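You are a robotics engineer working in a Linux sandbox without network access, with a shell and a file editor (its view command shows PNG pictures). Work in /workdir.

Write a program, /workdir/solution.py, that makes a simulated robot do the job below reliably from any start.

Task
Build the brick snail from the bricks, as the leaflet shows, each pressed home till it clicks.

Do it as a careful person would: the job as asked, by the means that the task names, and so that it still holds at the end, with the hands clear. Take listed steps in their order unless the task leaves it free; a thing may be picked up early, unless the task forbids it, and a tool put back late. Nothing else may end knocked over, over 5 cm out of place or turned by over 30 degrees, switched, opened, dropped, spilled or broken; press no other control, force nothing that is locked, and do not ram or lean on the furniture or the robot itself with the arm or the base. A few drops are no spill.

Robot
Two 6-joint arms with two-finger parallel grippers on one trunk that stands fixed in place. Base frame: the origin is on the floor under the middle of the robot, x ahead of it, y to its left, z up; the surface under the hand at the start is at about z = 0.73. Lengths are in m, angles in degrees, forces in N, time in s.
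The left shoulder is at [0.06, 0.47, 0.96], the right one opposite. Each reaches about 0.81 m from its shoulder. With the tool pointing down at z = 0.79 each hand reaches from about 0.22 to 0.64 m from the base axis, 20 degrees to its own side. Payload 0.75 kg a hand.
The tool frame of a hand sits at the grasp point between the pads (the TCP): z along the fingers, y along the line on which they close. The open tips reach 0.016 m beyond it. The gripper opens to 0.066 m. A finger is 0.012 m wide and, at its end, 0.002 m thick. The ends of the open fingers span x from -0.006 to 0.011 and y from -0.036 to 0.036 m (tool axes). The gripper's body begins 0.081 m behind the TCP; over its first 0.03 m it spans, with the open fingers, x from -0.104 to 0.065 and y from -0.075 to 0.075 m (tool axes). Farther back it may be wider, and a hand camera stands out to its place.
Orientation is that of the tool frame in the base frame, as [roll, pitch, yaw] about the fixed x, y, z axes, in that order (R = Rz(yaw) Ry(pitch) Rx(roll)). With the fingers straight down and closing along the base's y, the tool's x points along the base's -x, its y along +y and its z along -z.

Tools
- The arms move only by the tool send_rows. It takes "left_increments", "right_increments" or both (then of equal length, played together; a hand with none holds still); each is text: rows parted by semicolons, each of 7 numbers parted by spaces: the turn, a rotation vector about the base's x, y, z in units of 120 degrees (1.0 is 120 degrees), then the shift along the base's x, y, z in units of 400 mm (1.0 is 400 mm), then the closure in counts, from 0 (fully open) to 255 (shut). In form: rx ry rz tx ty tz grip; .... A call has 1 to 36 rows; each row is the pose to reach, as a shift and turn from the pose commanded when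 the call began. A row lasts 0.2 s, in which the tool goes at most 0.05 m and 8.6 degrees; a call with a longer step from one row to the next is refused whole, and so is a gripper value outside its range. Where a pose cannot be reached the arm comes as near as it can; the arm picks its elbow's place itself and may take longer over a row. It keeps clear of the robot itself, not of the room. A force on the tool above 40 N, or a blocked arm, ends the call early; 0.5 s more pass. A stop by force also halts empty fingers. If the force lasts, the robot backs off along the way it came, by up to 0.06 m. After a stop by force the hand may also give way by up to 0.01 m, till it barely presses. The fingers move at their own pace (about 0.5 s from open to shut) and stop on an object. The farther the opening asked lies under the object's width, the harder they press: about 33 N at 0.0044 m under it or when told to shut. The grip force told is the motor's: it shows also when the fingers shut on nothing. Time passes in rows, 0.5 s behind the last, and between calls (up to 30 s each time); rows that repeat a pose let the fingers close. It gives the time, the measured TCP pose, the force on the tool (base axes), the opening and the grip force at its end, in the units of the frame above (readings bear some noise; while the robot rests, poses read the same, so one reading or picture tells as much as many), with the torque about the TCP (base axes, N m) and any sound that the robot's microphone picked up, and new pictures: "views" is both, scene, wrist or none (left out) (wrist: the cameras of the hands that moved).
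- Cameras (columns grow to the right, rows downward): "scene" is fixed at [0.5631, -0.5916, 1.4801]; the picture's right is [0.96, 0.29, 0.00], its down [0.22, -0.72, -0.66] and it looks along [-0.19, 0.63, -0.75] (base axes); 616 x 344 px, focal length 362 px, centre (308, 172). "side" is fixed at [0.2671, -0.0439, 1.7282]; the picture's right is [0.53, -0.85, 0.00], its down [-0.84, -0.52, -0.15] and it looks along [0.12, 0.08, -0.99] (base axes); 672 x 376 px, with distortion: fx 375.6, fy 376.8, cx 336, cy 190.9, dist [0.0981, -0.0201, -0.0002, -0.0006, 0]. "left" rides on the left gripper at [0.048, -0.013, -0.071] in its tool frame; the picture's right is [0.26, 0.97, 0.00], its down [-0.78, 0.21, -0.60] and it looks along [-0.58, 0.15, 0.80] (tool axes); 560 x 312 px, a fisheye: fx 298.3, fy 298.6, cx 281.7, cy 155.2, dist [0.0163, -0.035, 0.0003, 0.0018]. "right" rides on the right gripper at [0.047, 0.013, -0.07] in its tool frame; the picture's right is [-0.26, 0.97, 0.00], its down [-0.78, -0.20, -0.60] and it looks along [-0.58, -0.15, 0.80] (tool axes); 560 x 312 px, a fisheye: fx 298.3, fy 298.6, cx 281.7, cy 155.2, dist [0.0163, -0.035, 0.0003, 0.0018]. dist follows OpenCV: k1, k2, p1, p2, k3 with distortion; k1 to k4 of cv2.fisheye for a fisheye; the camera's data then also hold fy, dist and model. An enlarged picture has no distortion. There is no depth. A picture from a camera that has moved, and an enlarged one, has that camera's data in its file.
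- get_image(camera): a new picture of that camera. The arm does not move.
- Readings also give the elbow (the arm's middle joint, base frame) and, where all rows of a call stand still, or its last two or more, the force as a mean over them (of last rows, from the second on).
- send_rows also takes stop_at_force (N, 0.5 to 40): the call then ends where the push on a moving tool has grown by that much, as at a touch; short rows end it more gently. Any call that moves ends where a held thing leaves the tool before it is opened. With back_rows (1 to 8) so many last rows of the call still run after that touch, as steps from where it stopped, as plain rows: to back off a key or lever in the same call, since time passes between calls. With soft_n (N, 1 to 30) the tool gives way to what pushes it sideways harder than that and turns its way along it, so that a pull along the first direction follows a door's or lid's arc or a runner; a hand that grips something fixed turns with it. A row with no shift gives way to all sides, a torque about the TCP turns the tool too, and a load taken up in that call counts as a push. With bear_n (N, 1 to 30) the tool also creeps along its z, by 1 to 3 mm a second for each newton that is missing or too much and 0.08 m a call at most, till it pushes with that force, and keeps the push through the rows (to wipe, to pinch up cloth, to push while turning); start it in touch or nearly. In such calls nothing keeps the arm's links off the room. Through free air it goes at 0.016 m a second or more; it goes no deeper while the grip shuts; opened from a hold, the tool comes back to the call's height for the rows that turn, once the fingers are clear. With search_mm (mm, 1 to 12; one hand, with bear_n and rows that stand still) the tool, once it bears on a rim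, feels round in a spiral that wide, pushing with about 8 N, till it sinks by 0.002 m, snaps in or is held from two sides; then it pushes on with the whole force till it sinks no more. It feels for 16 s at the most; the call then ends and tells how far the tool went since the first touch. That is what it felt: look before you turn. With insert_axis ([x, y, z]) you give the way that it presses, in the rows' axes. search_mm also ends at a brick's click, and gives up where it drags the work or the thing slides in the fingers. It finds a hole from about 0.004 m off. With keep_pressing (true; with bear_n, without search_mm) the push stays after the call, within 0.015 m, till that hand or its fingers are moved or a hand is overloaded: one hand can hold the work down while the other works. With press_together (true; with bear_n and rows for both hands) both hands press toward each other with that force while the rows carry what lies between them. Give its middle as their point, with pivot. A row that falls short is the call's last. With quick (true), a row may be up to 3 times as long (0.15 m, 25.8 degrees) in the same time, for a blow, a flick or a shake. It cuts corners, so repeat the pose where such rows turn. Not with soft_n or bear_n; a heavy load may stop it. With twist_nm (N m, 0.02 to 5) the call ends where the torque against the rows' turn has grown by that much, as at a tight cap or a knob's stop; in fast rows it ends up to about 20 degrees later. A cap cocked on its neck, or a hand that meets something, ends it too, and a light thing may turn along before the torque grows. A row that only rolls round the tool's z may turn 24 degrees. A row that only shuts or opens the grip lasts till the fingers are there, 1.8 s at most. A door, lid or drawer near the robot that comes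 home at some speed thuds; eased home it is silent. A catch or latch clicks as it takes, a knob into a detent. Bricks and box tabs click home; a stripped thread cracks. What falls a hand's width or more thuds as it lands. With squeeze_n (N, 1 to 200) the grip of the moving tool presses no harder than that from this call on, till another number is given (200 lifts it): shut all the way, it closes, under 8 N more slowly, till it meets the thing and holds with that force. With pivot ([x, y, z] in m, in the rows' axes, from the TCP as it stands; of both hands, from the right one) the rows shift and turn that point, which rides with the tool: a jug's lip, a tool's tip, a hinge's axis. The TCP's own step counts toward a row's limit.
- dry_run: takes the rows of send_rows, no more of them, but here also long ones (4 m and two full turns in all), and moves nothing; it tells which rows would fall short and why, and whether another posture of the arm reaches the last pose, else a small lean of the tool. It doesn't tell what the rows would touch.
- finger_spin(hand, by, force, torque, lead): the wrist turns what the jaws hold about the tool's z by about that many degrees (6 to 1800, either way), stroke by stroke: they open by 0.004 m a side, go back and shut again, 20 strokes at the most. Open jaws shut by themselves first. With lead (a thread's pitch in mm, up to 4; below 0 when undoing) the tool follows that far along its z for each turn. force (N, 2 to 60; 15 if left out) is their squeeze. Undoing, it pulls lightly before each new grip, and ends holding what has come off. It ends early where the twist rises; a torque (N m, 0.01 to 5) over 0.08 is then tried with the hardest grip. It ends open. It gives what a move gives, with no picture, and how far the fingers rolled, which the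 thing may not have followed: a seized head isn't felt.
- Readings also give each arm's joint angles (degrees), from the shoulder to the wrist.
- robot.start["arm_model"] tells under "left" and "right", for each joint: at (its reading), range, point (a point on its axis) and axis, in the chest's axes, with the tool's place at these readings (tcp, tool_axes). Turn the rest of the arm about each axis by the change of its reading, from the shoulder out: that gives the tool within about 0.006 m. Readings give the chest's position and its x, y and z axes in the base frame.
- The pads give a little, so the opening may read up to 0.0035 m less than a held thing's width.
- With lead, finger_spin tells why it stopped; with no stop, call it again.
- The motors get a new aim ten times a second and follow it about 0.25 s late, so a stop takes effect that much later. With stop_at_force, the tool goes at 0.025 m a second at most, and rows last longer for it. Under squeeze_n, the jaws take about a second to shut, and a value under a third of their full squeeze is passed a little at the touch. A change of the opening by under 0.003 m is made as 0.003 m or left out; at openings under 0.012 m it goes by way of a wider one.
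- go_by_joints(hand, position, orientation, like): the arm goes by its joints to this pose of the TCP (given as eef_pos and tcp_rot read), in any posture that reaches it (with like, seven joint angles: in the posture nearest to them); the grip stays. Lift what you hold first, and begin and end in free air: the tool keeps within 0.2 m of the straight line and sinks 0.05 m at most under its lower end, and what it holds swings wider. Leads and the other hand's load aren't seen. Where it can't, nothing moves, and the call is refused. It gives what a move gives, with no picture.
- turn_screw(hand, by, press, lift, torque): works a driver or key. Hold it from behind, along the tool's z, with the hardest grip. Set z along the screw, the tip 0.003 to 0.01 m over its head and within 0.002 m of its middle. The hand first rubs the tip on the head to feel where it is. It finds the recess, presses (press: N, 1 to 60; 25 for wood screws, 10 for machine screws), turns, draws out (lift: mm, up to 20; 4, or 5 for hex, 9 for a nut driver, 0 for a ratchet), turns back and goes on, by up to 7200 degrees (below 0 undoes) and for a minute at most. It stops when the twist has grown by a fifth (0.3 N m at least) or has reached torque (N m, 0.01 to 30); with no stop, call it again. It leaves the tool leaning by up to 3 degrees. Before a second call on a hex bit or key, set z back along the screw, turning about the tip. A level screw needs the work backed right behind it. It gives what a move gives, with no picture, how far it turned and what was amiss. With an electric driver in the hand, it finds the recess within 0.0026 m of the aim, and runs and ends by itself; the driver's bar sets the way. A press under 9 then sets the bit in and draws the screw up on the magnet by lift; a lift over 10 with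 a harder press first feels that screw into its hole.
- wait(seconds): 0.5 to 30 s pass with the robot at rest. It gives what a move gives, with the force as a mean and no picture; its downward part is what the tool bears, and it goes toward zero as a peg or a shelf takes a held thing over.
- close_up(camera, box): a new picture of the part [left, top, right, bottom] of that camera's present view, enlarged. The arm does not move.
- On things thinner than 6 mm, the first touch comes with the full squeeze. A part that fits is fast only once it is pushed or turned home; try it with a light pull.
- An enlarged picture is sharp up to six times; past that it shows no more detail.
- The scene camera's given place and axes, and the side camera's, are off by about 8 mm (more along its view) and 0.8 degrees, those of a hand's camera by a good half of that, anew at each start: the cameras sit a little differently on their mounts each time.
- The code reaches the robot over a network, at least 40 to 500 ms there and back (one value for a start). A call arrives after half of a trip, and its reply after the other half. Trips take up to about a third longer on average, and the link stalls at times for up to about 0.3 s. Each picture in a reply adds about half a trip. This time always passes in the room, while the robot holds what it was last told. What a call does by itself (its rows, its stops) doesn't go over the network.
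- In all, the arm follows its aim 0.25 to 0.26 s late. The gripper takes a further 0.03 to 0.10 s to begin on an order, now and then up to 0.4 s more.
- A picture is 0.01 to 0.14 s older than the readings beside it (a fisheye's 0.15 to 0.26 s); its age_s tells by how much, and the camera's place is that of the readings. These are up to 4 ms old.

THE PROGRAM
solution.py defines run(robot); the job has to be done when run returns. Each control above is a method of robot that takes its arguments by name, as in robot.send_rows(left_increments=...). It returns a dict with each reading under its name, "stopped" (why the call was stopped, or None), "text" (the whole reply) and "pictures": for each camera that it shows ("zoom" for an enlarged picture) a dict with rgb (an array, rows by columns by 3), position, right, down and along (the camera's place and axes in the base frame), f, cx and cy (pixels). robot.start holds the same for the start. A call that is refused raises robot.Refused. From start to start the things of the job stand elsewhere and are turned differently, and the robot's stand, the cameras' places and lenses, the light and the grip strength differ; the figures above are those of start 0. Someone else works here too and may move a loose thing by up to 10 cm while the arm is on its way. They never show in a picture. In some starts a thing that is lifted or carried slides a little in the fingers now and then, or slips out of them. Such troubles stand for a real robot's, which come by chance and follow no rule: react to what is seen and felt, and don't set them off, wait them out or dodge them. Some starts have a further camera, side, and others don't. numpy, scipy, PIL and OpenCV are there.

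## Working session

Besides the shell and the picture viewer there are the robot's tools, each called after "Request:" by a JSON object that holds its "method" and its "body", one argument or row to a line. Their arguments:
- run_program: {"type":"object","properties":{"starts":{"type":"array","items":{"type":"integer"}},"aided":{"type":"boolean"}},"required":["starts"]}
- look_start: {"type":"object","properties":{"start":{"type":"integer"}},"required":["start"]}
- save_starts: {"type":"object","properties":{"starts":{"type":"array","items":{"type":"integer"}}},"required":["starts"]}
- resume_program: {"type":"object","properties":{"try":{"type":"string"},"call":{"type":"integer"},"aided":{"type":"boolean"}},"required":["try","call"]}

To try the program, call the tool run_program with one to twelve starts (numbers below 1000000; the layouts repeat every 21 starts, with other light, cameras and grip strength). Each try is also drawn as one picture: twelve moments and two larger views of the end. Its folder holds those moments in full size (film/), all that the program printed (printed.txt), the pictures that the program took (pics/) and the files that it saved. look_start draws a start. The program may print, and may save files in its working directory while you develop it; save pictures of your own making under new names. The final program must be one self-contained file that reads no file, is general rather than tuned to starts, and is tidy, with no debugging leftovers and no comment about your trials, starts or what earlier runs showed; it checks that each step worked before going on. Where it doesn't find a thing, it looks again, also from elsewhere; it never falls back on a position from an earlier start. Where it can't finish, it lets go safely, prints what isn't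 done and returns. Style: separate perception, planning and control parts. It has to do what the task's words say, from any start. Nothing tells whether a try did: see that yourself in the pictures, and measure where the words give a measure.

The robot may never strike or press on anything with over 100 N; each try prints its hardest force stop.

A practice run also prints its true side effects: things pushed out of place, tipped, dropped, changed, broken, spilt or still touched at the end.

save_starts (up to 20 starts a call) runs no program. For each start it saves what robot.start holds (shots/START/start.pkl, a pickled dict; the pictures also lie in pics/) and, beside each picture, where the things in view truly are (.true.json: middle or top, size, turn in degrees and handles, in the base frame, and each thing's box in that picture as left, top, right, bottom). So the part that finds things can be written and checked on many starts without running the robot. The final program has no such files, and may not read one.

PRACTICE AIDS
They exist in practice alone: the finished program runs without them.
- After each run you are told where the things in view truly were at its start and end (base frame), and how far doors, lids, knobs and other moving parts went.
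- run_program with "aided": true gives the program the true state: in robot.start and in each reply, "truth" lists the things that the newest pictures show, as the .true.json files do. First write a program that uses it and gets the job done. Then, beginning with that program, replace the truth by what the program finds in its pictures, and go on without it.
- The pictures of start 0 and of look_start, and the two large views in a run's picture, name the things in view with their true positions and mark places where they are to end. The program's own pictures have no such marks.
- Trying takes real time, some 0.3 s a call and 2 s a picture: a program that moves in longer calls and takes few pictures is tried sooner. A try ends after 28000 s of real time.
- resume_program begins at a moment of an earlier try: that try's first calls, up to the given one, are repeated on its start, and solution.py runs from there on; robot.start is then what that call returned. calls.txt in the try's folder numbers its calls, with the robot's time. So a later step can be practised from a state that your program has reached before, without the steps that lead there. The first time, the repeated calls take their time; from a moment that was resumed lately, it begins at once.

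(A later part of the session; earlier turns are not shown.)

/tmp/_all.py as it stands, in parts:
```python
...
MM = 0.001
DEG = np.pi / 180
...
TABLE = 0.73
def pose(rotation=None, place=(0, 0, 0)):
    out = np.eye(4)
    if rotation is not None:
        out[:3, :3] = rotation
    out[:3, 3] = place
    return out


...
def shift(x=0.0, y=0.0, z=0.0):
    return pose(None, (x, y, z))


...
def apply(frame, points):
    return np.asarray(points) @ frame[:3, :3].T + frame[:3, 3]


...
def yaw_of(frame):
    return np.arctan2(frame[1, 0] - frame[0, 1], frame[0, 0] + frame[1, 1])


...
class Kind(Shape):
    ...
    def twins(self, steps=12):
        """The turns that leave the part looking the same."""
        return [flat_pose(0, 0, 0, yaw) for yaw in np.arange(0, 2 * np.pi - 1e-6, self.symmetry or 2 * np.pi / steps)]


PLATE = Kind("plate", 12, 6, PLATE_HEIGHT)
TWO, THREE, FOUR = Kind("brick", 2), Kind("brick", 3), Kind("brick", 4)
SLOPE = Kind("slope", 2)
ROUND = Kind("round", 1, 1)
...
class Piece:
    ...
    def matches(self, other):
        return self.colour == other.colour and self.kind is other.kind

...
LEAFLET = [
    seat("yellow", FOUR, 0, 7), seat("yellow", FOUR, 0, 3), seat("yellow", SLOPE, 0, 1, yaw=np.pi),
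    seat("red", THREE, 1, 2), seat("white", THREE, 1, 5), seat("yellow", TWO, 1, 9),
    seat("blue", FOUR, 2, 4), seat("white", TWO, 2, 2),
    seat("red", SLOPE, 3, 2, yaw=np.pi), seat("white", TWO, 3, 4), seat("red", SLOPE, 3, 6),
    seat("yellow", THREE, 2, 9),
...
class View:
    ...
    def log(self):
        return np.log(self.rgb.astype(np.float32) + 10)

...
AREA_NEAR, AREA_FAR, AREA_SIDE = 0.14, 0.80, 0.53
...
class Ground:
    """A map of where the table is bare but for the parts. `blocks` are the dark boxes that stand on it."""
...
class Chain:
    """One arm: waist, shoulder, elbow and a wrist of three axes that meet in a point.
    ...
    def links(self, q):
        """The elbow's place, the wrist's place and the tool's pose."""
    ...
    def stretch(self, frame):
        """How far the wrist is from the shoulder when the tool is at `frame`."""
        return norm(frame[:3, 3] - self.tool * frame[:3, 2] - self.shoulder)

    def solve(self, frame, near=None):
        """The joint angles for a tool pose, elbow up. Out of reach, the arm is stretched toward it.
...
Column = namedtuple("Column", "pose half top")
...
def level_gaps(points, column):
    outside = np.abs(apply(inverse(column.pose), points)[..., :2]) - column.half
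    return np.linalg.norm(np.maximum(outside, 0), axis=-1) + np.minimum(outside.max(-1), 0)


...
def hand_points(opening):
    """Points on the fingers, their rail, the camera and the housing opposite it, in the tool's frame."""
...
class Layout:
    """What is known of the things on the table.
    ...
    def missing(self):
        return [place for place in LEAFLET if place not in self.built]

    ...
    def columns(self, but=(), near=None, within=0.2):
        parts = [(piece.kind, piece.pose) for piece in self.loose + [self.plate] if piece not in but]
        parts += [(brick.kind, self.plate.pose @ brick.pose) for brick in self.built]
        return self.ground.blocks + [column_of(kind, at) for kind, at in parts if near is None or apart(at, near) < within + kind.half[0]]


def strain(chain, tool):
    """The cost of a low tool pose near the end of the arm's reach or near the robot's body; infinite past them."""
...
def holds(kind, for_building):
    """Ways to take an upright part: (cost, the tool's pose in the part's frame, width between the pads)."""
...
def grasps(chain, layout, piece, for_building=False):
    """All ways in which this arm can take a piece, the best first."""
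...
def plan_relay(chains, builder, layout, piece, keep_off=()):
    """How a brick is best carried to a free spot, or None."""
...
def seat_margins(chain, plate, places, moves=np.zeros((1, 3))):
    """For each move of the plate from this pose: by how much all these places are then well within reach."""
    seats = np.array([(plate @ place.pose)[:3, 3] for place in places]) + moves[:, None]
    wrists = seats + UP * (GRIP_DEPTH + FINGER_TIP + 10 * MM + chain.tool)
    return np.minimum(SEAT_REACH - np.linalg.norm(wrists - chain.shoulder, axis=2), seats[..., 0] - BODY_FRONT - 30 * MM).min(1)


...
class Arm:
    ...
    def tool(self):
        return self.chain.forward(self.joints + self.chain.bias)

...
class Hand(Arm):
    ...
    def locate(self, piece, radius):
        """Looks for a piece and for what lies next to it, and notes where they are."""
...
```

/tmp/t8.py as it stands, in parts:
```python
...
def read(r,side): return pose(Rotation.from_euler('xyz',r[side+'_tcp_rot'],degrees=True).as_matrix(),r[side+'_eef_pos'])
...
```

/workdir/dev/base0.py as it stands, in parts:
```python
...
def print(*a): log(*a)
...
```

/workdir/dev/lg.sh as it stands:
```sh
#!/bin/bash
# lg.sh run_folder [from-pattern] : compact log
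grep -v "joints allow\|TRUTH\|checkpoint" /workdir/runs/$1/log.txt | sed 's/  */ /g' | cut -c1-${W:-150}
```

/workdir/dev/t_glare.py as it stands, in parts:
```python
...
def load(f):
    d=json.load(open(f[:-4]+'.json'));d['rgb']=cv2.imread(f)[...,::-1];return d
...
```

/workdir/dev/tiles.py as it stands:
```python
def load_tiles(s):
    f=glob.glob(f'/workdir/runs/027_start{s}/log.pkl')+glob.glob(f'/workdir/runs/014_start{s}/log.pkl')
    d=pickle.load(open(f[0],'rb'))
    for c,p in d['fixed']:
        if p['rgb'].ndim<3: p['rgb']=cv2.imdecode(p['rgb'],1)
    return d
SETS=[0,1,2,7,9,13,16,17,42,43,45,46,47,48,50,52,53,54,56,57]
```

View /tmp/m.png

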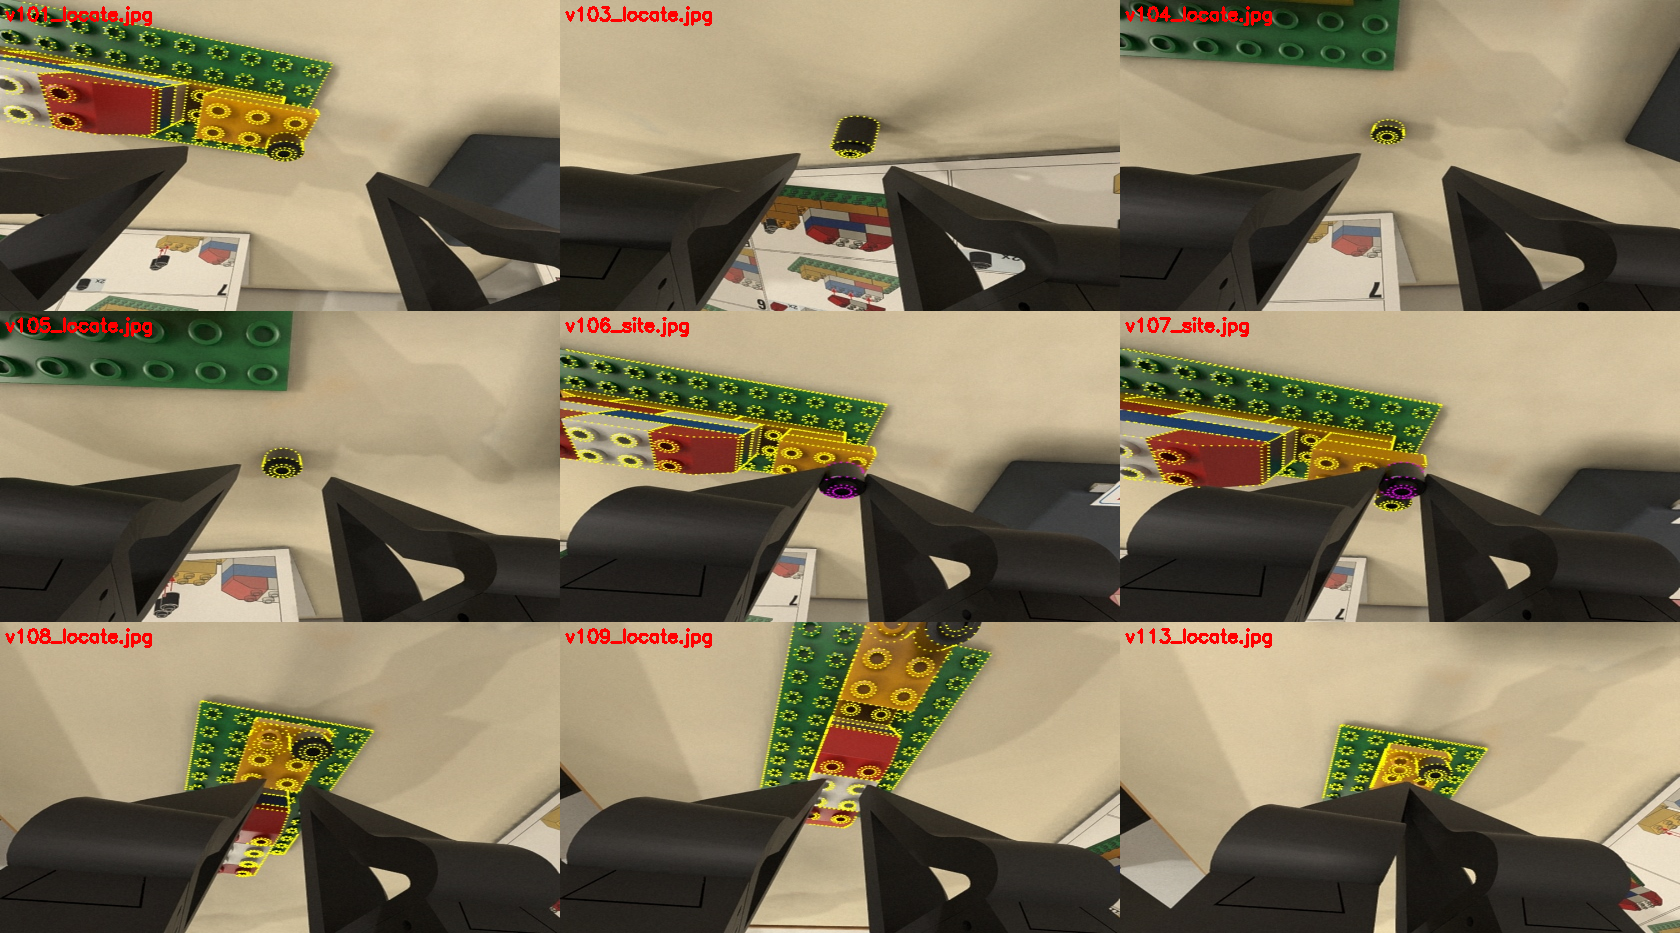

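```bash
cd /workdir; sed -n 40,80p dev/lib.py; cat dev/simplan.py | head -60; ls runs/034_start14/ck_*; grep -n " 96[5-9]\.\| 97[0-2]\.\| 98[2-5]\." runs/034_start14/calls.txt | cut -c1-120
```

```text
    for b in L.built: box(column_of(b.kind,L.plate.pose@b.pose),BGR[b.colour])
    for c in extra: box(c,(255,0,255),1)
    cv2.putText(im,title,(5,15),0,.5,(0,0,0));return im
def load_pic(path):
    d=json.load(open(path[:-4]+'.json'));d['rgb']=cv2.imread(path)[...,::-1];return d
def nominal_mount(s,side):
    d=pickle.load(open(f'/workdir/shots/{s}/start.pkl','rb'))
    tool=pose(Rotation.from_euler('xyz',d[side+'_tcp_rot'],degrees=True).as_matrix(),d[side+'_eef_pos'])
    return inverse(tool)@View(d['pictures'][side]).frame
def draw_fingers(v,mount,opening,img=None,col=(0,255,255)):
    if img is None: img=np.ascontiguousarray(v.rgb[...,::-1]).copy()
    for p in v.project(finger_outline(v,mount,opening)[0]): cv2.circle(img,tuple(np.rint(p*16).astype(int)),16,col,-1,cv2.LINE_AA,4)
    return img
def draw_top(*a): pass
exec(open("/workdir/dev/lib.py").read());exec(open('/workdir/dev/tiles.py').read())
KINDS=[TWO,THREE,FOUR,SLOPE,ROUND,PLATE];d=pickle.load(open('/workdir/shots/0/start.pkl','rb'))
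C=[Chain(d['arm_model'][s],shift(0,0,.96)) for s in('left','right')]
def get_layout(s):
    d=load_tiles(s);top=from_above([View(p) for c,p in d['fixed'] if c=='side'])
    F,F2=([Sighting(KINDS[f[0]],*f[1:]) for f in pickle.load(open(f'/tmp/F_{s}_{cam}.pkl','rb'))] for cam in('side','scene'))
    if len(F)<15: F=merged(F,F2)
    L=Layout();L.take_in(Census([f.pose for f in F if f.kind is PLATE][0],allot(F,LEAFLET,[]),Ground(top,F)));return L
if __name__=='__main__':
  for s in map(int,sys.argv[1:]) if len(sys.argv)>1 else SETS:
    t0=time.time();L=get_layout(s);site=plan_site(C,L);out=[]
    if not site: print(s,'NO SITE');continue
    b,L.plate.pose,goal=site;out.append('%s %s'%('LR'[C.index(b)],np.round(difference(goal,L.plate.pose)[[0,1,5]]/[MM,MM,DEG])))
    def relay(p,keep=()):
        plan=plan_relay(C,b,L,p,keep)
        if plan:
            c,g,tg=plan;p.pose=tg;out.append('%s%.1f@%d'%('LR'[C.index(c)],g.cost,np.arccos(-g.tool[2,2])/DEG));return True
        can=any(g.cost<RISKY for c in C for g in grasps(c,L,p))
        dr=None if can else plan_drag(C,L,p)
        if dr: p.pose=shift(*dr.move)@p.pose;out.append('DRAG%s%s@%d'%('LR'[C.index(dr.chain)],np.round(dr.move[:2]/MM),np.arccos(-dr.tool[2,2])/DEG));return True
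        w=plan_making_way(C,b,L,p,keep)
        if w: out.append('WAY');return relay(*w)
        out.append('FAIL-'+str(p)+str([len(grasps(c,L,p)) for c in C]));cv2.imwrite('/tmp/fail_%d.png'%s,draw_layout(L,str(p),900));return False
    if goal is not L.plate.pose:
        for p in in_the_way(L,goal): relay(p,sweep(L.plate.pose,goal))
        out.append('plate%d'%len(grasps(b,L,L.plate)));L.plate.pose=goal
    for place in LEAFLET:
        for k in range(5):
            o=[(building_grasp(b,L,p,place),p) for p in L.loose if p.matches(place)]
            g,p=min(o,key=lambda o:o[0].cost if o[0] else 1e9)
            if g or not relay(p): break
        out.append(('(%.1f)'%g.cost if g.cost>1.5 else '.') if g else 'NONE');L.loose.remove(p);L.built.append(place)
    print(s,s%21,' '.join(out),'%.0fs'%(time.time()-t0),flush=True)
runs/034_start14/ck_0015.4.pkl
runs/034_start14/ck_0101.9.pkl
runs/034_start14/ck_0181.7.pkl
runs/034_start14/ck_0287.6.pkl
runs/034_start14/ck_0325.1.pkl
runs/034_start14/ck_0349.5.pkl
runs/034_start14/ck_0425.7.pkl
runs/034_start14/ck_0458.4.pkl
runs/034_start14/ck_0535.0.pkl
runs/034_start14/ck_0585.6.pkl
runs/034_start14/ck_0648.5.pkl
runs/034_start14/ck_0714.9.pkl
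runs/034_start14/ck_0799.1.pkl
runs/034_start14/ck_0882.0.pkl
runs/034_start14/ck_0945.0.pkl
556:556 966.9 s send_rows
557:557 967.0 s close_up
558:558 969.2 s send_rows
559:559 970.4 s send_rows
560:560 972.0 s send_rows
567:567 983.3 s send_rows
568:568 984.7 s send_rows
```

```bash
cd /workdir; cat >> dev/lib.py <<'EOF'
KINDS=[TWO,THREE,FOUR,SLOPE,ROUND,PLATE]
def load_ck(path):
    state=pickle.load(open(path,'rb'));d=pickle.load(open('/workdir/shots/0/start.pkl','rb'))
    C=[Chain(d['arm_model'][s],shift(0,0,.96)) for s in('left','right')]
    for c,g in zip(C,state['gives']): c.bias=g[2]
    L=Layout();L.plate=Piece('green',PLATE,state['plate']);L.built=[LEAFLET[k] for k in state['built']]
    L.loose=[Piece(c,KINDS[k],p) for c,k,p in state['loose']];G=L.ground=Ground.__new__(Ground)
    G.__dict__.update({k:(v.astype(np.float32) if v.dtype!=bool else v) for k,v in state['ground'].items()})
    G.grid=np.stack(np.broadcast_arrays(np.arange(AREA_NEAR,AREA_FAR,G.CELL)[:,None],np.arange(-AREA_SIDE,AREA_SIDE,G.CELL),TABLE),-1)
    G.blocks=[Column(*b) for b in state.get('blocks',[])]
    return C,(None if state['builder'] is None else C[state['builder']]),L
EOF
cat > /tmp/t.py <<'EOF'
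exec(open('/workdir/dev/lib.py').read())
C,b,L=load_ck('runs/034_start14/ck_0945.0.pkl')
p=L.loose[0];r=plan_relay(C,b,L,p)
print(r.grasp.cost,r.target[:3,3]);tool=r.target@r.grasp.tool;print(tool)
print(L.plate.pose[:3,3],[c.bias/DEG for c in C])
pts=hand_points(0.0144);P=apply(tool,pts)
cols=L.columns([p])
d=np.array([[np.maximum(level_gaps(q,c),2*(q[2]-c.top)) for c in cols] for q in P])
for k in np.argsort(d.min(1))[:6]: print(pts[k]/MM,P[k],d[k].min()/MM,d[k].argmin(),cols[d[k].argmin()].pose[:2,3],cols[d[k].argmin()].top)
print(b.links(b.solve(tool))[:2])
EOF
python3 /tmp/t.py; sed -n 550,562p runs/034_start14/calls.txt
```

```text
2.498805029021735 [0.524 0.206 0.73 ]
[[-0.47  -0.819  0.329  0.519]
 [-0.671  0.574  0.47   0.198]
 [-0.574  0.    -0.819  0.754]
 [ 0.     0.     0.     1.   ]]
[0.415 0.116 0.73 ] [array([ 1.913, -0.137,  0.395, -4.423, -0.503,  4.881]), array([ 0.589,  0.065, -0.197, -2.262,  2.092,  0.421])]
[ 14.  75. -81.] [0.424 0.194 0.812] 6.613869496231146 14 [0.44  0.201] 0.8178266957393335
[ 14.  60. -81.] [0.436 0.185 0.812] 7.806312624440259 14 [0.44  0.201] 0.8178266957393335
[ 65.  24. -78.] [0.443 0.132 0.781] 8.2784758755996 6 [0.417 0.123] 0.7794266957393335
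[ -7.  75. -81.] [0.434 0.208 0.824] 12.892175222312119 14 [0.44  0.201] 0.8178266957393335
[ -7.  45. -81.] [0.459 0.191 0.824] 12.892175222312119 14 [0.44  0.201] 0.8178266957393335
[ -7.  60. -81.] [0.446 0.2   0.824] 12.892175222312119 14 [0.44  0.201] 0.8178266957393335
(array([0.267, 0.278, 1.077]), array([0.453, 0.105, 0.918]))
550 954.5 s close_up
551 956.0 s send_rows
552 957.6 s send_rows
553 959.1 s send_rows
554 960.7 s send_rows
555 960.8 s close_up
556 966.9 s send_rows
557 967.0 s close_up
558 969.2 s send_rows
559 970.4 s send_rows
560 972.0 s send_rows
561 973.3 s send_rows
562 978.1 s send_rows
```

```bash
cd /workdir; W=170 dev/lg.sh 034_start16 | sed -n 525,600p; W=170 dev/lg.sh 034_start16 | sed -n 1140,1160p
```

```text
 sight brick 2 rise 0 0.79 0.87 n209 [ 2.7 0.3 -1.2 | -0.0 -0.3 -0.5]
 pic 74 locate
 go [ -1.6 -0.7 -1.5 | -0.1 0.6 0.1] t 710 w 0.0475 [-0.54, -0.43, 1.6] sync [-0.598 -0.548 0.256]
 sight brick 2 rise 0 0.68 0.83 n209 [ 0.4 -0.1 0.5 | 0.1 -0.0 0.1]
 pic 75 locate
 go [ -0.9 -0.2 -0.6 | -0.1 0.2 -0.1] t 712 w 0.0475 [0.05, -0.12, 1.99] sync [-0.734 -0.172 -0.001]
 go [ -1.5 0.1 -1.3 | 0.0 0.6 -0.2] t 714 w 0.0475 [-7.03, -1.02, 1.87] sync [-0.851 -0.815 -1.837]
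 shut 0.0302 33.3
 go [ 0.4 0.7 0.7 | 0.1 -0.2 0.1] t 717 w 0.0302 [2.53, 0.82, -3.5] sync [0.553 0.519 0.725]
 held 0.62 n182 [ 0.5 -0.2 -0.2 | 0.0 0.4 0.0]
 go [ -0.2 -1.2 0.3 | -0.2 0.0 -0.0] t 721 w 0.0302 [6.32, 4.2, -1.92] sync [0.676 0.277 2.384]
 held 0.65 n182 [ 0.1 0.1 -0.0 | -0.2 0.2 0.0]
 sight plate 12 rise 0 0.75 0.78 n835 [ -3.4 -5.5 -2.1 | -0.5 0.6 -0.0]
 pic 76 site
 go [ -0.9 -0.7 -1.1 | -0.1 0.3 -0.0] t 723 w 0.0302 [-0.65, 0.07, 2.04] sync [-0.588 -0.246 -0.138]
 held 0.71 n182 [ 0.1 -0.0 -0.4 | 0.2 -0.3 -0.0]
 sight plate 12 rise 0 0.71 0.76 n817 [ -0.2 0.1 0.4 | 0.0 0.0 0.1]
 pic 77 site
 REL [ -1.4 1.3 4.3 | 0.3 0.2 0.0]
 go [ -0.4 -1.3 -0.1 | -0.1 -0.0 0.0] t 728 w 0.0302 [6.31, 4.46, -2.33] sync [0.625 0.494 2.147]
 held 0.70 n182 [ -0.0 0.0 0.0 | -0.0 -0.0 0.1]
 hang? 0.17 [ 0.6 0.9 7.4 | 1.1 -1.4 -1.0]
 sight plate 12 rise 0 0.71 0.76 n871 [ 0.7 0.9 -0.5 | -0.0 -0.0 -0.0]
 pic 78 site
 REL [ -0.5 0.9 4.1 | 0.2 0.2 -0.1]
 SOUND heard: click
 push 24 [6.93, 4.52, 25.18] sync [-0.049 0.75 2.379] xyz [ 455.222 -204.535 820.44 ] w 0.0302
 push 0 [0.64, 0.73, -1.6] sync [-0.31 0.126 0.126] xyz [ 454.108 -204.836 820.73 ] w 0.0302
 SET white 2x2 brick attempts 2 heard: click
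 push 0 [4.29, 3.34, -0.81] sync [0.097 0.447 1.591] xyz [ 453.905 -204.931 820.528] w 0.0302
 go [ 0.2 0.2 0.9 | 0.1 -0.0 0.1] t 741 w 0.0392 [0.94, 0.39, -3.02] sync [0.498 0.254 0.458]
 sight plate 12 rise 0 0.73 0.77 n1293 [ 0.1 -0.2 0.1 | -0.1 0.0 0.1]
 pic 79 locate
 sight plate 12 rise 0 0.73 0.77 n1293 [ -0.0 0.0 0.0 | -0.0 0.0 0.0]
 misfit white 2x2 brick 0.84 n209 [ -0.0 0.0 0.2 | -0.1 0.0 0.0]
===== red 2x2 slope
RELAY red 2x2 slope [ 0.458 -0.032] right 1.11 0.0476 lean [0.259 0. ]
 go [ 0.0 -1.8 -0.1 | -0.0 -0.1 -0.2] t 751 w 0.0479 [0.4, 0.67, 1.68] sync [-1.16 0.568 -0.219]
 sight slope 2 rise 0 0.78 0.88 n147 [ 2.2 0.6 0.4 | 0.2 -0.3 1.0]
 pic 80 locate
 go [ -3.2 -3.1 -3.5 | -0.5 0.6 -0.0] t 753 w 0.0479 [-4.12, -5.31, 1.88] sync [-1.239 0.24 -2.148]
 sight slope 2 rise 0 0.70 0.82 n147 [ 0.2 -0.1 0.4 | 0.3 0.2 -0.1]
 pic 81 locate
 go [ -0.1 0.8 0.7 | 0.0 -0.0 0.2] t 755 w 0.0479 [-5.69, -7.3, 1.78] sync [-1.158 -0.352 -2.829]
 go [ 0.1 0.7 1.2 | 0.4 -0.2 0.1] t 757 w 0.0479 [-0.73, -0.68, 1.77] sync [-1.226 0.617 -0.989]
 shut 0.0302 32.5
 go [ -1.4 -0.3 -0.7 | -0.1 0.5 0.1] t 760 w 0.0302 [1.4, 2.3, -3.52] sync [ 0.698 -0.069 1.182]
 held 0.64 n116 [ -0.7 -0.3 -1.8 | 0.2 0.4 0.2]
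 to [ 0.396 -0.098]
 go [ -0.9 -0.7 -0.4 | 0.1 -0.0 0.1] t 765 w 0.0302 [0.12, 0.25, 2.25] sync [-0.685 0.214 -0.123]
 held 0.63 n116 [ -0.1 -0.1 0.0 | 0.3 -0.5 0.3]
 go [ 1.5 2.3 3.6 | 0.4 -0.4 0.1] t 767 w 0.0302 [-4.33, -4.19, 5.78] sync [-0.727 -0.117 -1.164]
 go [ -0.1 0.9 1.0 | 0.1 -0.2 0.2] t 771 w 0.0392 [2.49, 3.57, -3.93] sync [0.468 0.214 0.996]
RELAY red 2x2 slope [ 0.398 -0.095] right 0.02 0.0476 lean [0. 0.]
 go [ -0.0 0.2 0.2 | 0.0 -0.1 0.0] t 776 w 0.0475 [-4.52, -4.05, 0.66] sync [-1.035 -0.065 -1.93 ]
 sight slope 2 rise 0 0.80 0.87 n147 [ 0.6 1.0 -1.9 | -0.5 0.1 0.2]
 pic 82 locate
 go [ 1.2 0.5 1.6 | 0.5 -0.3 -0.0] t 778 w 0.0475 [-2.42, -2.27, 1.85] sync [-1.145 0.424 -1.62 ]
 sight slope 2 rise 0 0.76 0.86 n147 [ 0.1 -0.0 0.6 | -0.0 -0.0 -0.0]
 pic 83 locate
 go [ 1.1 -1.1 -0.0 | -0.1 -0.3 -0.1] t 780 w 0.0475 [-3.12, -3.51, 1.81] sync [-1.007 0.139 -1.768]
 go [ 0.2 1.2 -0.4 | 0.3 -0.1 0.2] t 781 w 0.0475 [-2.32, -2.57, 2.15] sync [-0.734 0.185 -1.039]
 shut 0.0302 33.3
 go [ 0.2 0.6 0.6 | 0.0 -0.1 -0.0] t 785 w 0.0302 [0.43, 0.75, -3.78] sync [0.539 0.129 0.408]
 held 0.74 n116 [ -0.2 -0.3 -0.6 | 0.2 0.2 0.1]
 to [ 0.396 -0.098]
 go [ -1.6 -0.0 -1.9 | -0.0 -0.1 0.2] t 788 w 0.0302 [0.4, 0.48, 2.21] sync [-0.66 0.24 -0.322]
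 held 0.74 n116 [ 0.0 0.0 -0.0 | -0.1 0.0 -0.0]
 go [ 1.1 1.8 4.0 | 0.3 -0.1 0.2] t 791 w 0.0302 [-4.75, -5.15, 8.59] sync [-0.607 -0.266 -2.108]
 go [ 0.3 0.9 1.1 | 0.3 -0.3 0.1] t 795 w 0.0392 [2.93, 3.26, -3.53] sync [0.532 0.775 1.139]
RELAY red 2x2 slope [ 0.397 -0.096] right 0.02 0.0476 lean [0. 0.]
 go [ 0.3 0.7 1.3 | 0.1 -0.0 0.1] t 799 w 0.0475 [0.95, 0.72, -3.37] sync [0.541 0.099 0.634]
 sight slope 2 rise 0 0.79 0.86 n147 [ -0.7 0.0 -0.6 | -0.1 0.0 -0.2]
 pic 84 locate
 go [ -0.5 -0.2 -1.4 | -0.0 -0.1 0.1] t 801 w 0.0475 [0.79, 0.49, 2.01] sync [-0.612 0.037 -0.123]
 sight slope 2 rise 0 0.75 0.84 n147 [ 0.2 -0.2 0.6 | 0.0 -0.0 0.0]
 go [ 0.6 -0.8 2.4 | 0.1 -0.0 -0.1] t 1659 w 0.0475 [0.64, 0.97, 1.78] sync [-0.999 0.083 0.258]
 sight slope 2 rise 0 0.74 0.85 n147 [ 0.4 -0.4 0.5 | 0.0 -0.1 0.0]
 pic 145 locate
 go [ 0.7 0.5 1.9 | 0.2 -0.2 -0.1] t 1661 w 0.0475 [-1.28, -1.33, 1.96] sync [-0.989 -0.084 -0.764]
 go [ 2.4 -0.1 1.2 | 0.2 -0.0 -0.3] t 1663 w 0.0475 [4.72, 5.55, -3.17] sync [ 0.849 -0.028 2.255]
 go [ 0.6 1.0 0.9 | 0.2 -0.2 -0.1] t 1664 w 0.0475 [-3.02, -3.85, 1.78] sync [-1.015 -0.186 -1.834]
 go [ 0.4 1.0 -0.3 | 0.2 -0.0 0.3] t 1666 w 0.0475 [-1.17, -1.33, 2.23] sync [-0.692 -0.204 -0.911]
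 shut 0.0306 33.2
 go [ 1.4 1.5 1.0 | 0.0 -0.1 -0.0] t 1669 w 0.0306 [0.51, 0.97, -3.68] sync [ 0.766 -0.402 0.839]
 held 0.75 n119 [ -1.0 -0.1 -1.6 | -0.1 -0.1 0.3]
 to [ 0.396 -0.098]
 go [ 1.3 -1.2 0.2 | -0.1 -0.1 -0.3] t 1672 w 0.0306 [0.21, 0.34, 1.82] sync [-0.74 -0.213 0.055]
 held 0.75 n119 [ 0.0 -0.0 -0.0 | 0.0 0.0 -0.0]
 go [ 1.2 -1.1 3.5 | -0.0 -0.2 0.1] t 1675 w 0.0306 [-1.51, -2.96, 10.17] sync [-0.517 0.087 -1.267]
 TEXT stopped in row 1 (right hand): the force on the tool passed its limit at 40 N (the readings are from after the stop); the commanded pose is now the measured one
 STOPPED stopped in row 1 (right hand): the force on the tool passed its limit at 40 N (the readings are from after the stop); the commanded pose is now the measured one 
 confirm False [ 0.07 -2.21 -0.519 0.079 -0.48 0.137]
 go [ -0.3 -0.7 0.8 | -0.3 0.2 0.1] t 1679 w 0.0396 [1.5, 1.7, -2.3] sync [0.715 0.187 0.914]
RELAY red 2x2 slope [ 0.397 -0.099] right 0.02 0.0476 lean [0. 0.]
 go [ -0.7 0.9 0.4 | 0.2 -0.2 0.0] t 1684 w 0.0475 [1.18, 1.01, -3.2] sync [0.505 0.502 0.364]
 sight slope 2 rise 0 0.79 0.86 n147 [ -1.6 1.3 -0.7 | -0.0 0.0 -0.3]
```

```bash
cd /workdir; W=170 dev/lg.sh 034_start20 | sed -n 580,650p; ls runs/034_start20/*lost*
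```

```text
PICK yellow 2x3 brick [0.286 0.012] 0.60 0.0476
 go [ -0.1 -0.4 -0.1 | -0.0 -0.2 0.3] t 774 w 0.048 [-3.26, -7.59, 0.45] sync [-1.262 0.03 -2.456]
 sight brick 3 rise 0 0.69 0.78 n312 [ 5.4 8.1 -0.2 | 0.2 0.1 -0.2]
 pic 83 locate
 go [ -0.0 -1.3 -1.6 | 0.1 -0.0 0.1] t 776 w 0.048 [-3.8, -7.78, 1.61] sync [-1.294 0.339 -3.307]
 sight brick 3 rise 0 0.68 0.80 n285 [ -0.1 0.1 0.1 | 0.1 0.2 -0.1]
 pic 84 locate
 go [ 0.2 -0.7 -0.6 | 0.1 -0.1 0.2] t 778 w 0.048 [-3.56, -7.89, 2.18] sync [-1.198 0.113 -3.116]
 go [ 0.5 0.1 0.2 | 0.1 -0.1 0.1] t 780 w 0.048 [-3.05, -6.89, 2.11] sync [-1.196 0.027 -2.714]
 shut 0.0304 32.9
 go [ 0.7 1.6 1.8 | 0.3 -0.1 0.2] t 783 w 0.0304 [1.86, 3.1, -3.45] sync [0.693 0.305 1.238]
 held 0.66 n258 [ -0.4 -0.3 -0.5 | -0.3 -0.1 0.0]
 go [ 1.3 -0.2 1.1 | -0.0 -0.1 -0.3] t 788 w 0.0304 [0.98, 0.64, 2.41] sync [-0.579 -0.406 0.413]
 held 0.65 n257 [ 0.3 0.2 -0.5 | -0.3 0.2 0.1]
 sight plate 12 rise 0 0.56 0.65 n934 [ -2.4 -0.5 -0.4 | -0.0 0.3 0.4]
 pic 85 site
 go [ 0.1 0.7 -0.0 | -0.0 0.1 -0.1] t 790 w 0.0304 [1.19, 0.65, 2.31] sync [-0.46 -0.344 0.499]
 held 0.65 n256 [ 0.1 -0.1 -0.3 | 0.4 -0.1 0.1]
 sight plate 12 rise 0 0.53 0.68 n1117 [ -0.1 0.0 0.2 | -0.3 0.2 0.1]
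 sight plate 12 rise 0 0.55 0.69 n1117 [ -0.1 0.0 0.2 | -0.3 0.2 0.1]
 sight plate 12 rise 0.006 0.55 0.69 n1114 [ -0.2 0.1 0.2 | -0.3 0.2 0.2]
 sight plate 12 rise -0.006 0.34 0.29 n920 [ 1.5 1.3 -6.4 | 0.1 -0.5 -1.1]
 pic 86 lost
 sight plate 12 rise 0 0.53 0.68 n1118 [ -0.1 0.0 0.2 | -0.3 0.2 0.1]
 sight plate 12 rise 0 0.55 0.69 n1117 [ -0.1 0.0 0.2 | -0.3 0.2 0.1]
 sight plate 12 rise 0.006 0.55 0.69 n1118 [ -0.2 0.0 0.2 | -0.3 0.2 0.1]
 sight plate 12 rise -0.006 0.35 0.26 n929 [ 1.8 1.4 -6.7 | 0.2 -0.7 -1.0]
 pic 87 lost
SETBACK the plate is not where it was seen
 go [ 1.3 1.1 0.9 | -0.1 0.1 0.3] t 794 w 0.0304 [-0.41, -0.04, -3.96] sync [ 0.651 -0.429 0.483]
 to [ 0.3 -0.114]
 go [ 0.8 0.4 1.0 | 0.3 -0.1 -0.1] t 799 w 0.0304 [0.79, 1.17, 1.82] sync [-0.775 -0.082 0.176]
 held 0.70 n258 [ -0.6 -0.2 1.1 | 0.0 -0.1 -0.2]
 go [ 0.8 0.5 3.1 | 0.3 -0.2 -0.2] t 801 w 0.0304 [-2.59, -3.8, 11.85] sync [-0.327 -0.059 -1.118]
 go [ 1.1 1.8 0.6 | 0.2 0.1 0.3] t 804 w 0.0393 [-0.06, -0.22, -3.37] sync [ 0.682 -0.298 0.256]
 go [ -2.4 -4.0 -0.5 | -0.2 -0.1 -0.0] t 808 w 0.0393 [-0.99, -3.39, -1.53] sync [-0.37 -0.027 -1.112]
 go [ 3.2 -0.4 2.0 | 0.1 -0.7 -0.0] t 812 w 0.0393 [4.4, 1.32, 0.86] sync [ 0.591 -0.224 1.128]
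 go [ -2.2 1.7 -0.4 | 0.1 -0.0 0.3] t 816 w 0.0393 [-1.31, 3.09, -1.76] sync [ 0.043 -0.348 -1.108]
 plate? 0.15 -459 [ 0.63 -0.194 0.724]
 plate? 0.14 -477 [ 0.645 -0.195 0.726]
 plate? 0.59 503 [ 0.43 -0.162 0.726]
 plate? 0.77 927 [ 0.43 -0.162 0.726]
 SURVEY 4 4 3 of 3 True ['0.77', '0.79', '0.77', '0.75']
 pic 88 top
 LOOSE [('yellow 2x3 brick', [0.299, -0.115]), ('black round', [0.491, 0.18]), ('black round', [0.421, 0.063])] [ 0.429 -0.162] -93.57187179627714 [(array([0.436, 0.318])
===== yellow 2x3 brick
 go [ 0.8 -0.1 -0.6 | -0.2 0.3 -0.3] t 853 w 0.0393 [-3.79, -0.78, -1.59] sync [-0.204 -0.451 -1.055]
PICK yellow 2x3 brick [ 0.299 -0.115] 0.57 0.0476
 go [ -1.5 1.3 -1.2 | 0.3 -0.1 0.0] t 858 w 0.0475 [-3.15, -4.67, 0.94] sync [-0.905 0.178 -2.169]
 sight brick 3 rise 0 0.74 0.85 n312 [ 1.7 1.0 -0.5 | 0.0 -0.3 -0.1]
 pic 89 locate
 go [ 1.3 1.7 2.7 | 0.4 -0.3 -0.2] t 860 w 0.0475 [0.77, 1.33, 2.15] sync [-0.863 0.206 0.335]
 sight brick 3 rise 0 0.71 0.85 n285 [ -0.2 0.2 0.7 | 0.1 0.2 -0.1]
 pic 90 locate
 go [ -1.0 -0.5 0.2 | 0.1 0.2 0.1] t 862 w 0.0475 [0.66, 0.56, 1.75] sync [-0.796 -0.02 0.081]
 go [ -0.2 -0.5 -0.2 | -0.1 0.1 0.1] t 864 w 0.0475 [-2.72, -4.26, 2.12] sync [-0.886 -0.101 -1.594]
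 shut 0.0304 33.0
 go [ 0.3 0.4 -0.0 | 0.2 0.1 0.1] t 867 w 0.0304 [0.13, -0.05, -3.76] sync [0.546 0.163 0.05 ]
 held 0.70 n256 [ -0.3 -0.4 -0.2 | 0.1 -0.1 0.1]
 go [ -0.6 -0.5 -1.0 | 0.1 -0.1 -0.1] t 871 w 0.0304 [0.9, 0.96, 2.02] sync [-0.734 0.191 -0.118]
 held 0.70 n262 [ -0.7 0.2 3.1 | -0.4 -4.2 -0.5]
 sight plate 12 rise 0 0.54 0.65 n1056 [ -1.5 1.1 0.0 | -0.2 0.1 -0.1]
 sight plate 12 rise 0 0.55 0.68 n1055 [ -1.4 1.1 -0.0 | -0.3 0.0 -0.1]
 sight plate 12 rise 0.006 0.48 0.52 n1063 [ -1.3 -1.3 1.3 | -0.8 -0.2 0.1]
 sight plate 12 rise -0.006 0.39 0.36 n856 [ -1.6 2.9 -4.6 | 2.0 -0.1 -0.6]
 pic 91 lost
SETBACK the plate is not where it was seen
 go [ 1.7 -0.3 0.7 | 0.0 0.0 0.2] t 874 w 0.0304 [-0.04, -0.18, -3.91] sync [ 0.621 -0.22 0.302]
 to [ 0.3 -0.114]
 go [ 1.1 0.3 -0.3 | 0.0 -0.1 -0.1] t 879 w 0.0304 [0.64, 1.02, 1.99] sync [-0.54 -0.371 0.265]
 held 0.69 n275 [ -0.4 -0.2 0.6 | 0.3 -0.2 -0.1]
runs/034_start20/v086_lost.jpg
runs/034_start20/v087_lost.jpg
runs/034_start20/v091_lost.jpg
runs/034_start20/v096_lost.jpg
runs/034_start20/v098_lost.jpg
runs/034_start20/v099_lost.jpg
runs/034_start20/v103_lost.jpg
runs/034_start20/v108_lost.jpg
runs/034_start20/v109_lost.jpg
runs/034_start20/v113_lost.jpg
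```

View /workdir/runs/034_start20/v086_lost.jpg

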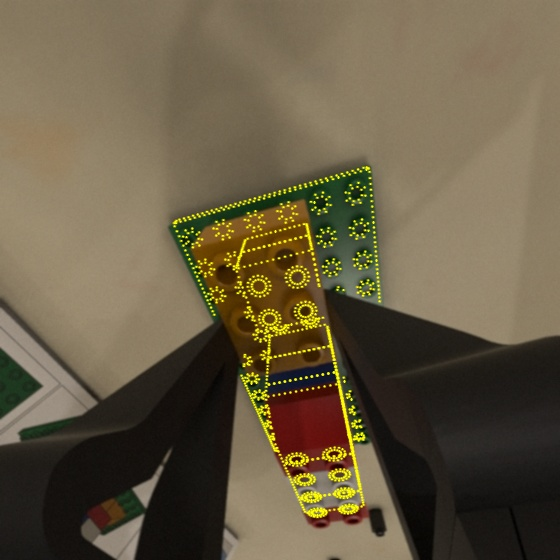

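```bash
cd /workdir; cat > /tmp/t.py <<'EOF'
exec(open('/workdir/dev/lib.py').read())
import glob
f=sorted(glob.glob('runs/034_start16/ck_*'))[-1]
C,b,L=load_ck(f);place=L.missing()[0];print(place,f,L.plate.pose[:2,3],yaw_of(L.plate.pose)/DEG,seat_margins(b,L.plate.pose,L.missing()),b.bias/DEG)
for tw in place.kind.twins(24):
  for c,h,w in holds(place.kind,True):
    t=L.plate.pose@place.pose@tw@h;print(t[:3,3],t[:3,0],strain(b,t),(b.solve(t)-b.bias)/DEG,b.stretch(t))
print(b.limits/DEG)
p=[p for p in L.loose if p.matches(place)][0]
print([(g.cost,g.tool[:3,0]) for g in grasps(b,L,p,True)])
EOF
python3 /tmp/t.py; echo; grep -h "held" runs/03[034]_*/log.txt | awk '{x=$5;z=$7; if ($4!="[") {x=$4; sub(/\[/,"",x); z=$6}; if (x*x+z*z>4) n++} END {print n, NR}'
```

```text
red 2x2 slope runs/034_start16/ck_1780.1.pkl [ 0.443 -0.219] -130.96474794202015 [0.094] [-0.637 -1.226  1.738  1.752 -1.376 -1.509]
[ 0.434 -0.228  0.821] [ 0.656  0.755 -0.   ] inf [ 33.478  30.592  93.651  -1.752  56.622 165.314] 0.4496891392023697
[ 0.434 -0.228  0.821] [-0.656 -0.755 -0.   ] 0.03203891939416514 [ 33.478  30.592  93.651  -1.752  56.622 -14.686] 0.44968913920236964
[[-175.  175.]
 [-104.   70.]
 [   2.  178.]
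 [-175.  175.]
 [-105.  126.]
 [-175.  175.]]
[(np.float64(0.021575989780724135), array([-1.,  0., -0.]))]

47 1906
```

```bash
cd /workdir; ls runs/034_start20/pics | head; for f in runs/034_start20/pics/000_*.json; do echo $f; cut -c1-600 $f; echo; done; python3 -c "
import cv2,glob
for r in sorted(glob.glob('runs/03[34]_*')):
    f=sorted(glob.glob(r+'/v*locate.jpg'))
    print(r,set(cv2.imread(x).shape for x in f[::5]))"
```

```text
000_left.json
000_left.png
000_right.json
000_right.png
000_scene.json
000_scene.png
000_side.json
000_side.png
009_zoom.json
009_zoom.png
runs/034_start20/pics/000_left.json
{"position": [0.2796, 0.1178, 1.0808], "right": [-0.2526, 0.9675, 0.0159], "down": [0.7839, 0.195, 0.5894], "along": [0.5671, 0.1613, -0.8077], "f": 298.3, "cx": 281.7, "cy": 155.2, "fy": 298.6, "dist": [0.0163, -0.035, 0.0003, 0.0018], "model": "fisheye", "age_s": 0.216}

runs/034_start20/pics/000_right.json
{"position": [0.2798, -0.1184, 1.1234], "right": [0.2531, 0.9674, -0.0153], "down": [0.7818, -0.1951, 0.5922], "along": [0.5699, -0.1618, -0.8056], "f": 298.3, "cx": 281.7, "cy": 155.2, "fy": 298.6, "dist": [0.0163, -0.035, 0.0003, 0.0018], "model": "fisheye", "age_s": 0.218}

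runs/034_start20/pics/000_scene.json
{"position": [0.6071, -0.6339, 1.4613], "right": [0.9118, 0.4105, 0.0], "down": [0.3087, -0.6857, -0.6592], "along": [-0.2706, 0.6011, -0.752], "f": 379.6, "cx": 308.0, "cy": 172.0, "age_s": 0.108}

runs/034_start20/pics/000_side.json
{"position": [0.1712, -0.1334, 1.7406], "right": [0.3853, -0.9228, 0.0], "down": [-0.9025, -0.3768, -0.2087], "along": [0.1926, 0.0804, -0.978], "f": 480.5, "cx": 336.0, "cy": 190.9, "fy": 482.0, "dist": [0.0981, -0.0201, -0.0002, -0.0006, 0], "model": "radial", "age_s": 0.091}

runs/033_start0 {(560, 560, 3)}
runs/033_start1 {(560, 560, 3)}
runs/033_start12 {(560, 560, 3)}
runs/033_start2 {(560, 560, 3)}
runs/033_start5 {(560, 560, 3)}
runs/033_start7 {(560, 560, 3)}
runs/033_start8 {(560, 560, 3)}
runs/033_start9 {(560, 560, 3)}
runs/034_start13 {(560, 560, 3)}
runs/034_start14 {(560, 560, 3)}
runs/034_start15 {(560, 560, 3)}
runs/034_start16 {(560, 560, 3)}
runs/034_start17 {(560, 560, 3)}
runs/034_start18 {(560, 560, 3)}
runs/034_start20 {(560, 560, 3)}
runs/034_start4 {(560, 560, 3)}
```

Request:
{"method": "save_starts", "body": {
  "starts": [20,41,62,83]
}}

```text
shots/20: start.pkl, pics/000_scene.true.json, pics/000_right.true.json, pics/000_left.true.json, pics/000_side.true.json
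shots/41: start.pkl, pics/000_scene.true.json, pics/000_right.true.json, pics/000_left.true.json, pics/000_side.true.json
shots/62: start.pkl, pics/000_scene.true.json, pics/000_right.true.json, pics/000_left.true.json, pics/000_side.true.json
shots/83: start.pkl, pics/000_scene.true.json, pics/000_right.true.json, pics/000_left.true.json, pics/000_side.true.json
```

```bash
cd /workdir; cat > dev/stats.py <<'EOF'
import glob,re,sys,numpy as np,collections
runs=[r for p in sys.argv[1:] for r in sorted(glob.glob('/workdir/runs/'+p+'_*'))]
for r in runs:
    T=open(r+'/log.txt').read();out=[]
    S=collections.defaultdict(list)
    for m in re.finditer(r'sight (\w+) \d+ rise (\S+) (\S+) (\S+) n(\d+)',T):
        if m[2]=='0': S[m[1]].append((float(m[3]),float(m[4])))
    H=[float(m[1]) for m in re.finditer(r'held (\S+) n',T)];M=[float(m[1]) for m in re.finditer(r'misfit .*? (\d\.\d\d) n',T)]
    print(r[14:].ljust(14),' '.join('%s %s'%(k,np.sort([a for a,b in v])[:3]) for k,v in sorted(S.items())),'held',np.sort(H)[:2],'mis',np.sort(M)[:2])
EOF
python3 dev/stats.py 030 033 034; grep -h "held" runs/03[034]_*/log.txt | python3 -c "
import sys,re
for l in sys.stdin:
    m=re.search(r'held (\S+) n(\d+) \[\s*(\S+)\s+(\S+)\s+(\S+) \|\s*(\S+?)\s+(\S+?)\s+(\S+)\]',l.replace('|',' | ').replace('  |',' |').replace('-',' -'))
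    if m and (abs(float(m[3]))>2 or abs(float(m[5]))>2.5 or abs(float(m[7]))>3): print(l.strip())"
```

```text
030_start0     brick [0.63 0.69 0.71] plate [0.22 0.23 0.25] held [0.62 0.64] mis []
030_start1     brick [0.68 0.69 0.7 ] plate [0.65 0.67 0.68] slope [0.21 0.21 0.67] held [0.53 0.55] mis [0.71 0.72]
030_start10    brick [0.64 0.65 0.68] plate [0.64 0.66 0.66] round [0.62 0.64 0.65] slope [0.7  0.75 0.77] held [0.51 0.56] mis [0.63 0.65]
030_start11    brick [0.04 0.04 0.71] plate [0.46 0.65 0.66] round [0.63 0.69 0.71] slope [0.67 0.68 0.75] held [0.52 0.55] mis [0.63 0.67]
030_start19    brick [0.41 0.42 0.65] plate [0.17 0.22 0.25] round [0.6  0.65 0.66] slope [0.73 0.76 0.77] held [0.59 0.62] mis [0.7  0.71]
030_start3     brick [0.69 0.7  0.72] plate [0.67 0.68 0.69] round [0.63 0.69 0.74] slope [0.66 0.67 0.74] held [0.56 0.57] mis [0.66 0.66]
030_start4     brick [0.38 0.38 0.39] plate [0.08 0.09 0.14] slope [0.62 0.65 0.71] held [0.58 0.58] mis [0.2  0.73]
030_start6     brick [0.6  0.63 0.63] plate [0.63 0.63 0.63] round [0.49 0.55 0.57] slope [0.64 0.67 0.71] held [0.54 0.55] mis [0.56 0.61]
033_start0     brick [0.63 0.65 0.69] plate [0.64 0.66 0.66] round [0.63 0.64 0.64] slope [0.61 0.64 0.64] held [0.55 0.56] mis [0.62 0.64]
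033_start1     brick [0.61 0.67 0.71] plate [0.6  0.61 0.62] round [0.6  0.65 0.65] slope [0.63 0.65 0.67] held [0.57 0.61] mis [0.58 0.64]
033_start12    brick [0.59 0.65 0.67] plate [0.67 0.68 0.69] round [0.64 0.66 0.68] slope [0.67 0.72 0.73] held [0.57 0.57] mis [0.65 0.65]
033_start2     brick [0.63 0.67 0.7 ] plate [0.69 0.69 0.72] round [0.66 0.67 0.67] slope [0.66 0.71 0.72] held [0.61 0.61] mis [0.63 0.66]
033_start5     brick [0.64 0.65 0.67] plate [0.64 0.64 0.64] round [0.61 0.65 0.65] slope [0.61 0.72 0.76] held [0.56 0.56] mis [0.7  0.71]
033_start7     brick [0.7  0.71 0.72] plate [0.67 0.69 0.69] round [0.61 0.61 0.66] slope [0.71 0.74 0.76] held [0.6 0.6] mis [0.67 0.72]
033_start8     brick [0.02 0.02 0.61] plate [0.65 0.66 0.7 ] round [0.61 0.62 0.64] slope [0.68 0.75 0.77] held [0.56 0.56] mis [0.7 0.7]
033_start9     brick [0.65 0.69 0.7 ] plate [0.69 0.69 0.71] round [0.64 0.65 0.69] slope [0.62 0.65 0.67] held [0.62 0.62] mis [0.73 0.74]
034_start13    brick [0.71 0.72 0.73] plate [0.48 0.64 0.64] round [0.  0.  0.6] slope [0.6  0.63 0.73] held [0.59 0.6 ] mis [0.66 0.67]
034_start14    brick [0.1  0.11 0.68] plate [0.64 0.64 0.65] round [0.61 0.64 0.65] slope [0.62 0.67 0.71] held [0.55 0.56] mis [0.   0.22]
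034_start15    brick [0.33 0.33 0.59] plate [0.21 0.63 0.63] round [0.58 0.6  0.68] slope [0.68 0.71 0.73] held [0.53 0.54] mis [0.65 0.66]
034_start16    brick [0.46 0.56 0.59] plate [0.64 0.65 0.66] slope [0.66 0.7  0.7 ] held [0.56 0.62] mis [0.76 0.76]
034_start17    brick [0.65 0.69 0.7 ] plate [0.67 0.7  0.7 ] round [0.63 0.64 0.66] slope [0.61 0.64 0.67] held [0.59 0.61] mis [0.64 0.66]
034_start18    brick [0.6  0.65 0.65] plate [0.62 0.64 0.64] round [0.58 0.62 0.64] slope [0.65 0.67 0.73] held [0.55 0.57] mis [0.   0.56]
034_start20    brick [0.53 0.56 0.58] plate [0.53 0.53 0.53] slope [0.52 0.55 0.58] held [0.57 0.57] mis [0.63 0.64]
034_start4     brick [0.63 0.64 0.65] plate [0.57 0.61 0.61] round [0.57 0.64 0.65] slope [0.65 0.65 0.71] held [0.56 0.56] mis [0.65 0.71]
held 0.72 n128 [   0.3    0.3    3.9 | -0.4  -0.7  -0.5]
held 0.73 n356 [  -2.3   -0.1   -4.4 |  0.7  -0.4   0.1]
held 0.57 n54 [   0.0   -0.1    3.0 |  0.3   0.4  -0.0]
held 0.74 n179 [   0.9   -0.1    2.6 |  0.3   1.4   0.2]
held 0.63 n170 [   2.3    0.1    3.8 | -0.2   1.6  -0.0]
held 0.67 n110 [   1.1    0.0    2.9 | -0.2   1.0  -0.5]
held 0.63 n51 [   1.6   -0.2   -3.7 | -0.4  -1.7   0.1]
held 0.65 n268 [  -0.3   -0.2    5.6 |  0.1  -1.2  -0.2]
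held 0.71 n192 [   0.0   -0.0    3.3 | -0.0  -0.1  -0.2]
held 0.72 n267 [  -0.2    0.1    3.1 | -0.3  -1.3  -0.0]
held 0.70 n190 [   0.3   -0.1    4.0 |  0.3   0.6   0.0]
held 0.68 n191 [   0.0    0.3    3.0 | -0.7  -0.5  -0.3]
held 0.74 n324 [   2.6    0.1    9.0 | -0.3  -0.5  -0.1]
held 0.66 n122 [   0.2    0.3    3.0 | -0.3  -1.3  -0.1]
held 0.70 n262 [  -0.7    0.2    3.1 | -0.4  -4.2  -0.5]
held 0.69 n264 [  -1.2   -0.2    3.0 |  0.1  -3.7  -0.6]
held 0.74 n332 [  -0.0    0.0   -3.6 |  0.1   0.7   0.1]
held 0.72 n341 [   0.1   -0.1    4.0 |  0.1  -0.5  -0.1]
held 0.61 n128 [   1.0   -0.1    3.5 |  0.4  -1.3   0.4]
held 0.67 n254 [  -2.2   -0.9    2.5 |  1.6  -1.9   1.0]
held 0.62 n50 [  -2.5   -0.6   -1.9 |  0.1   0.6   0.0]
```

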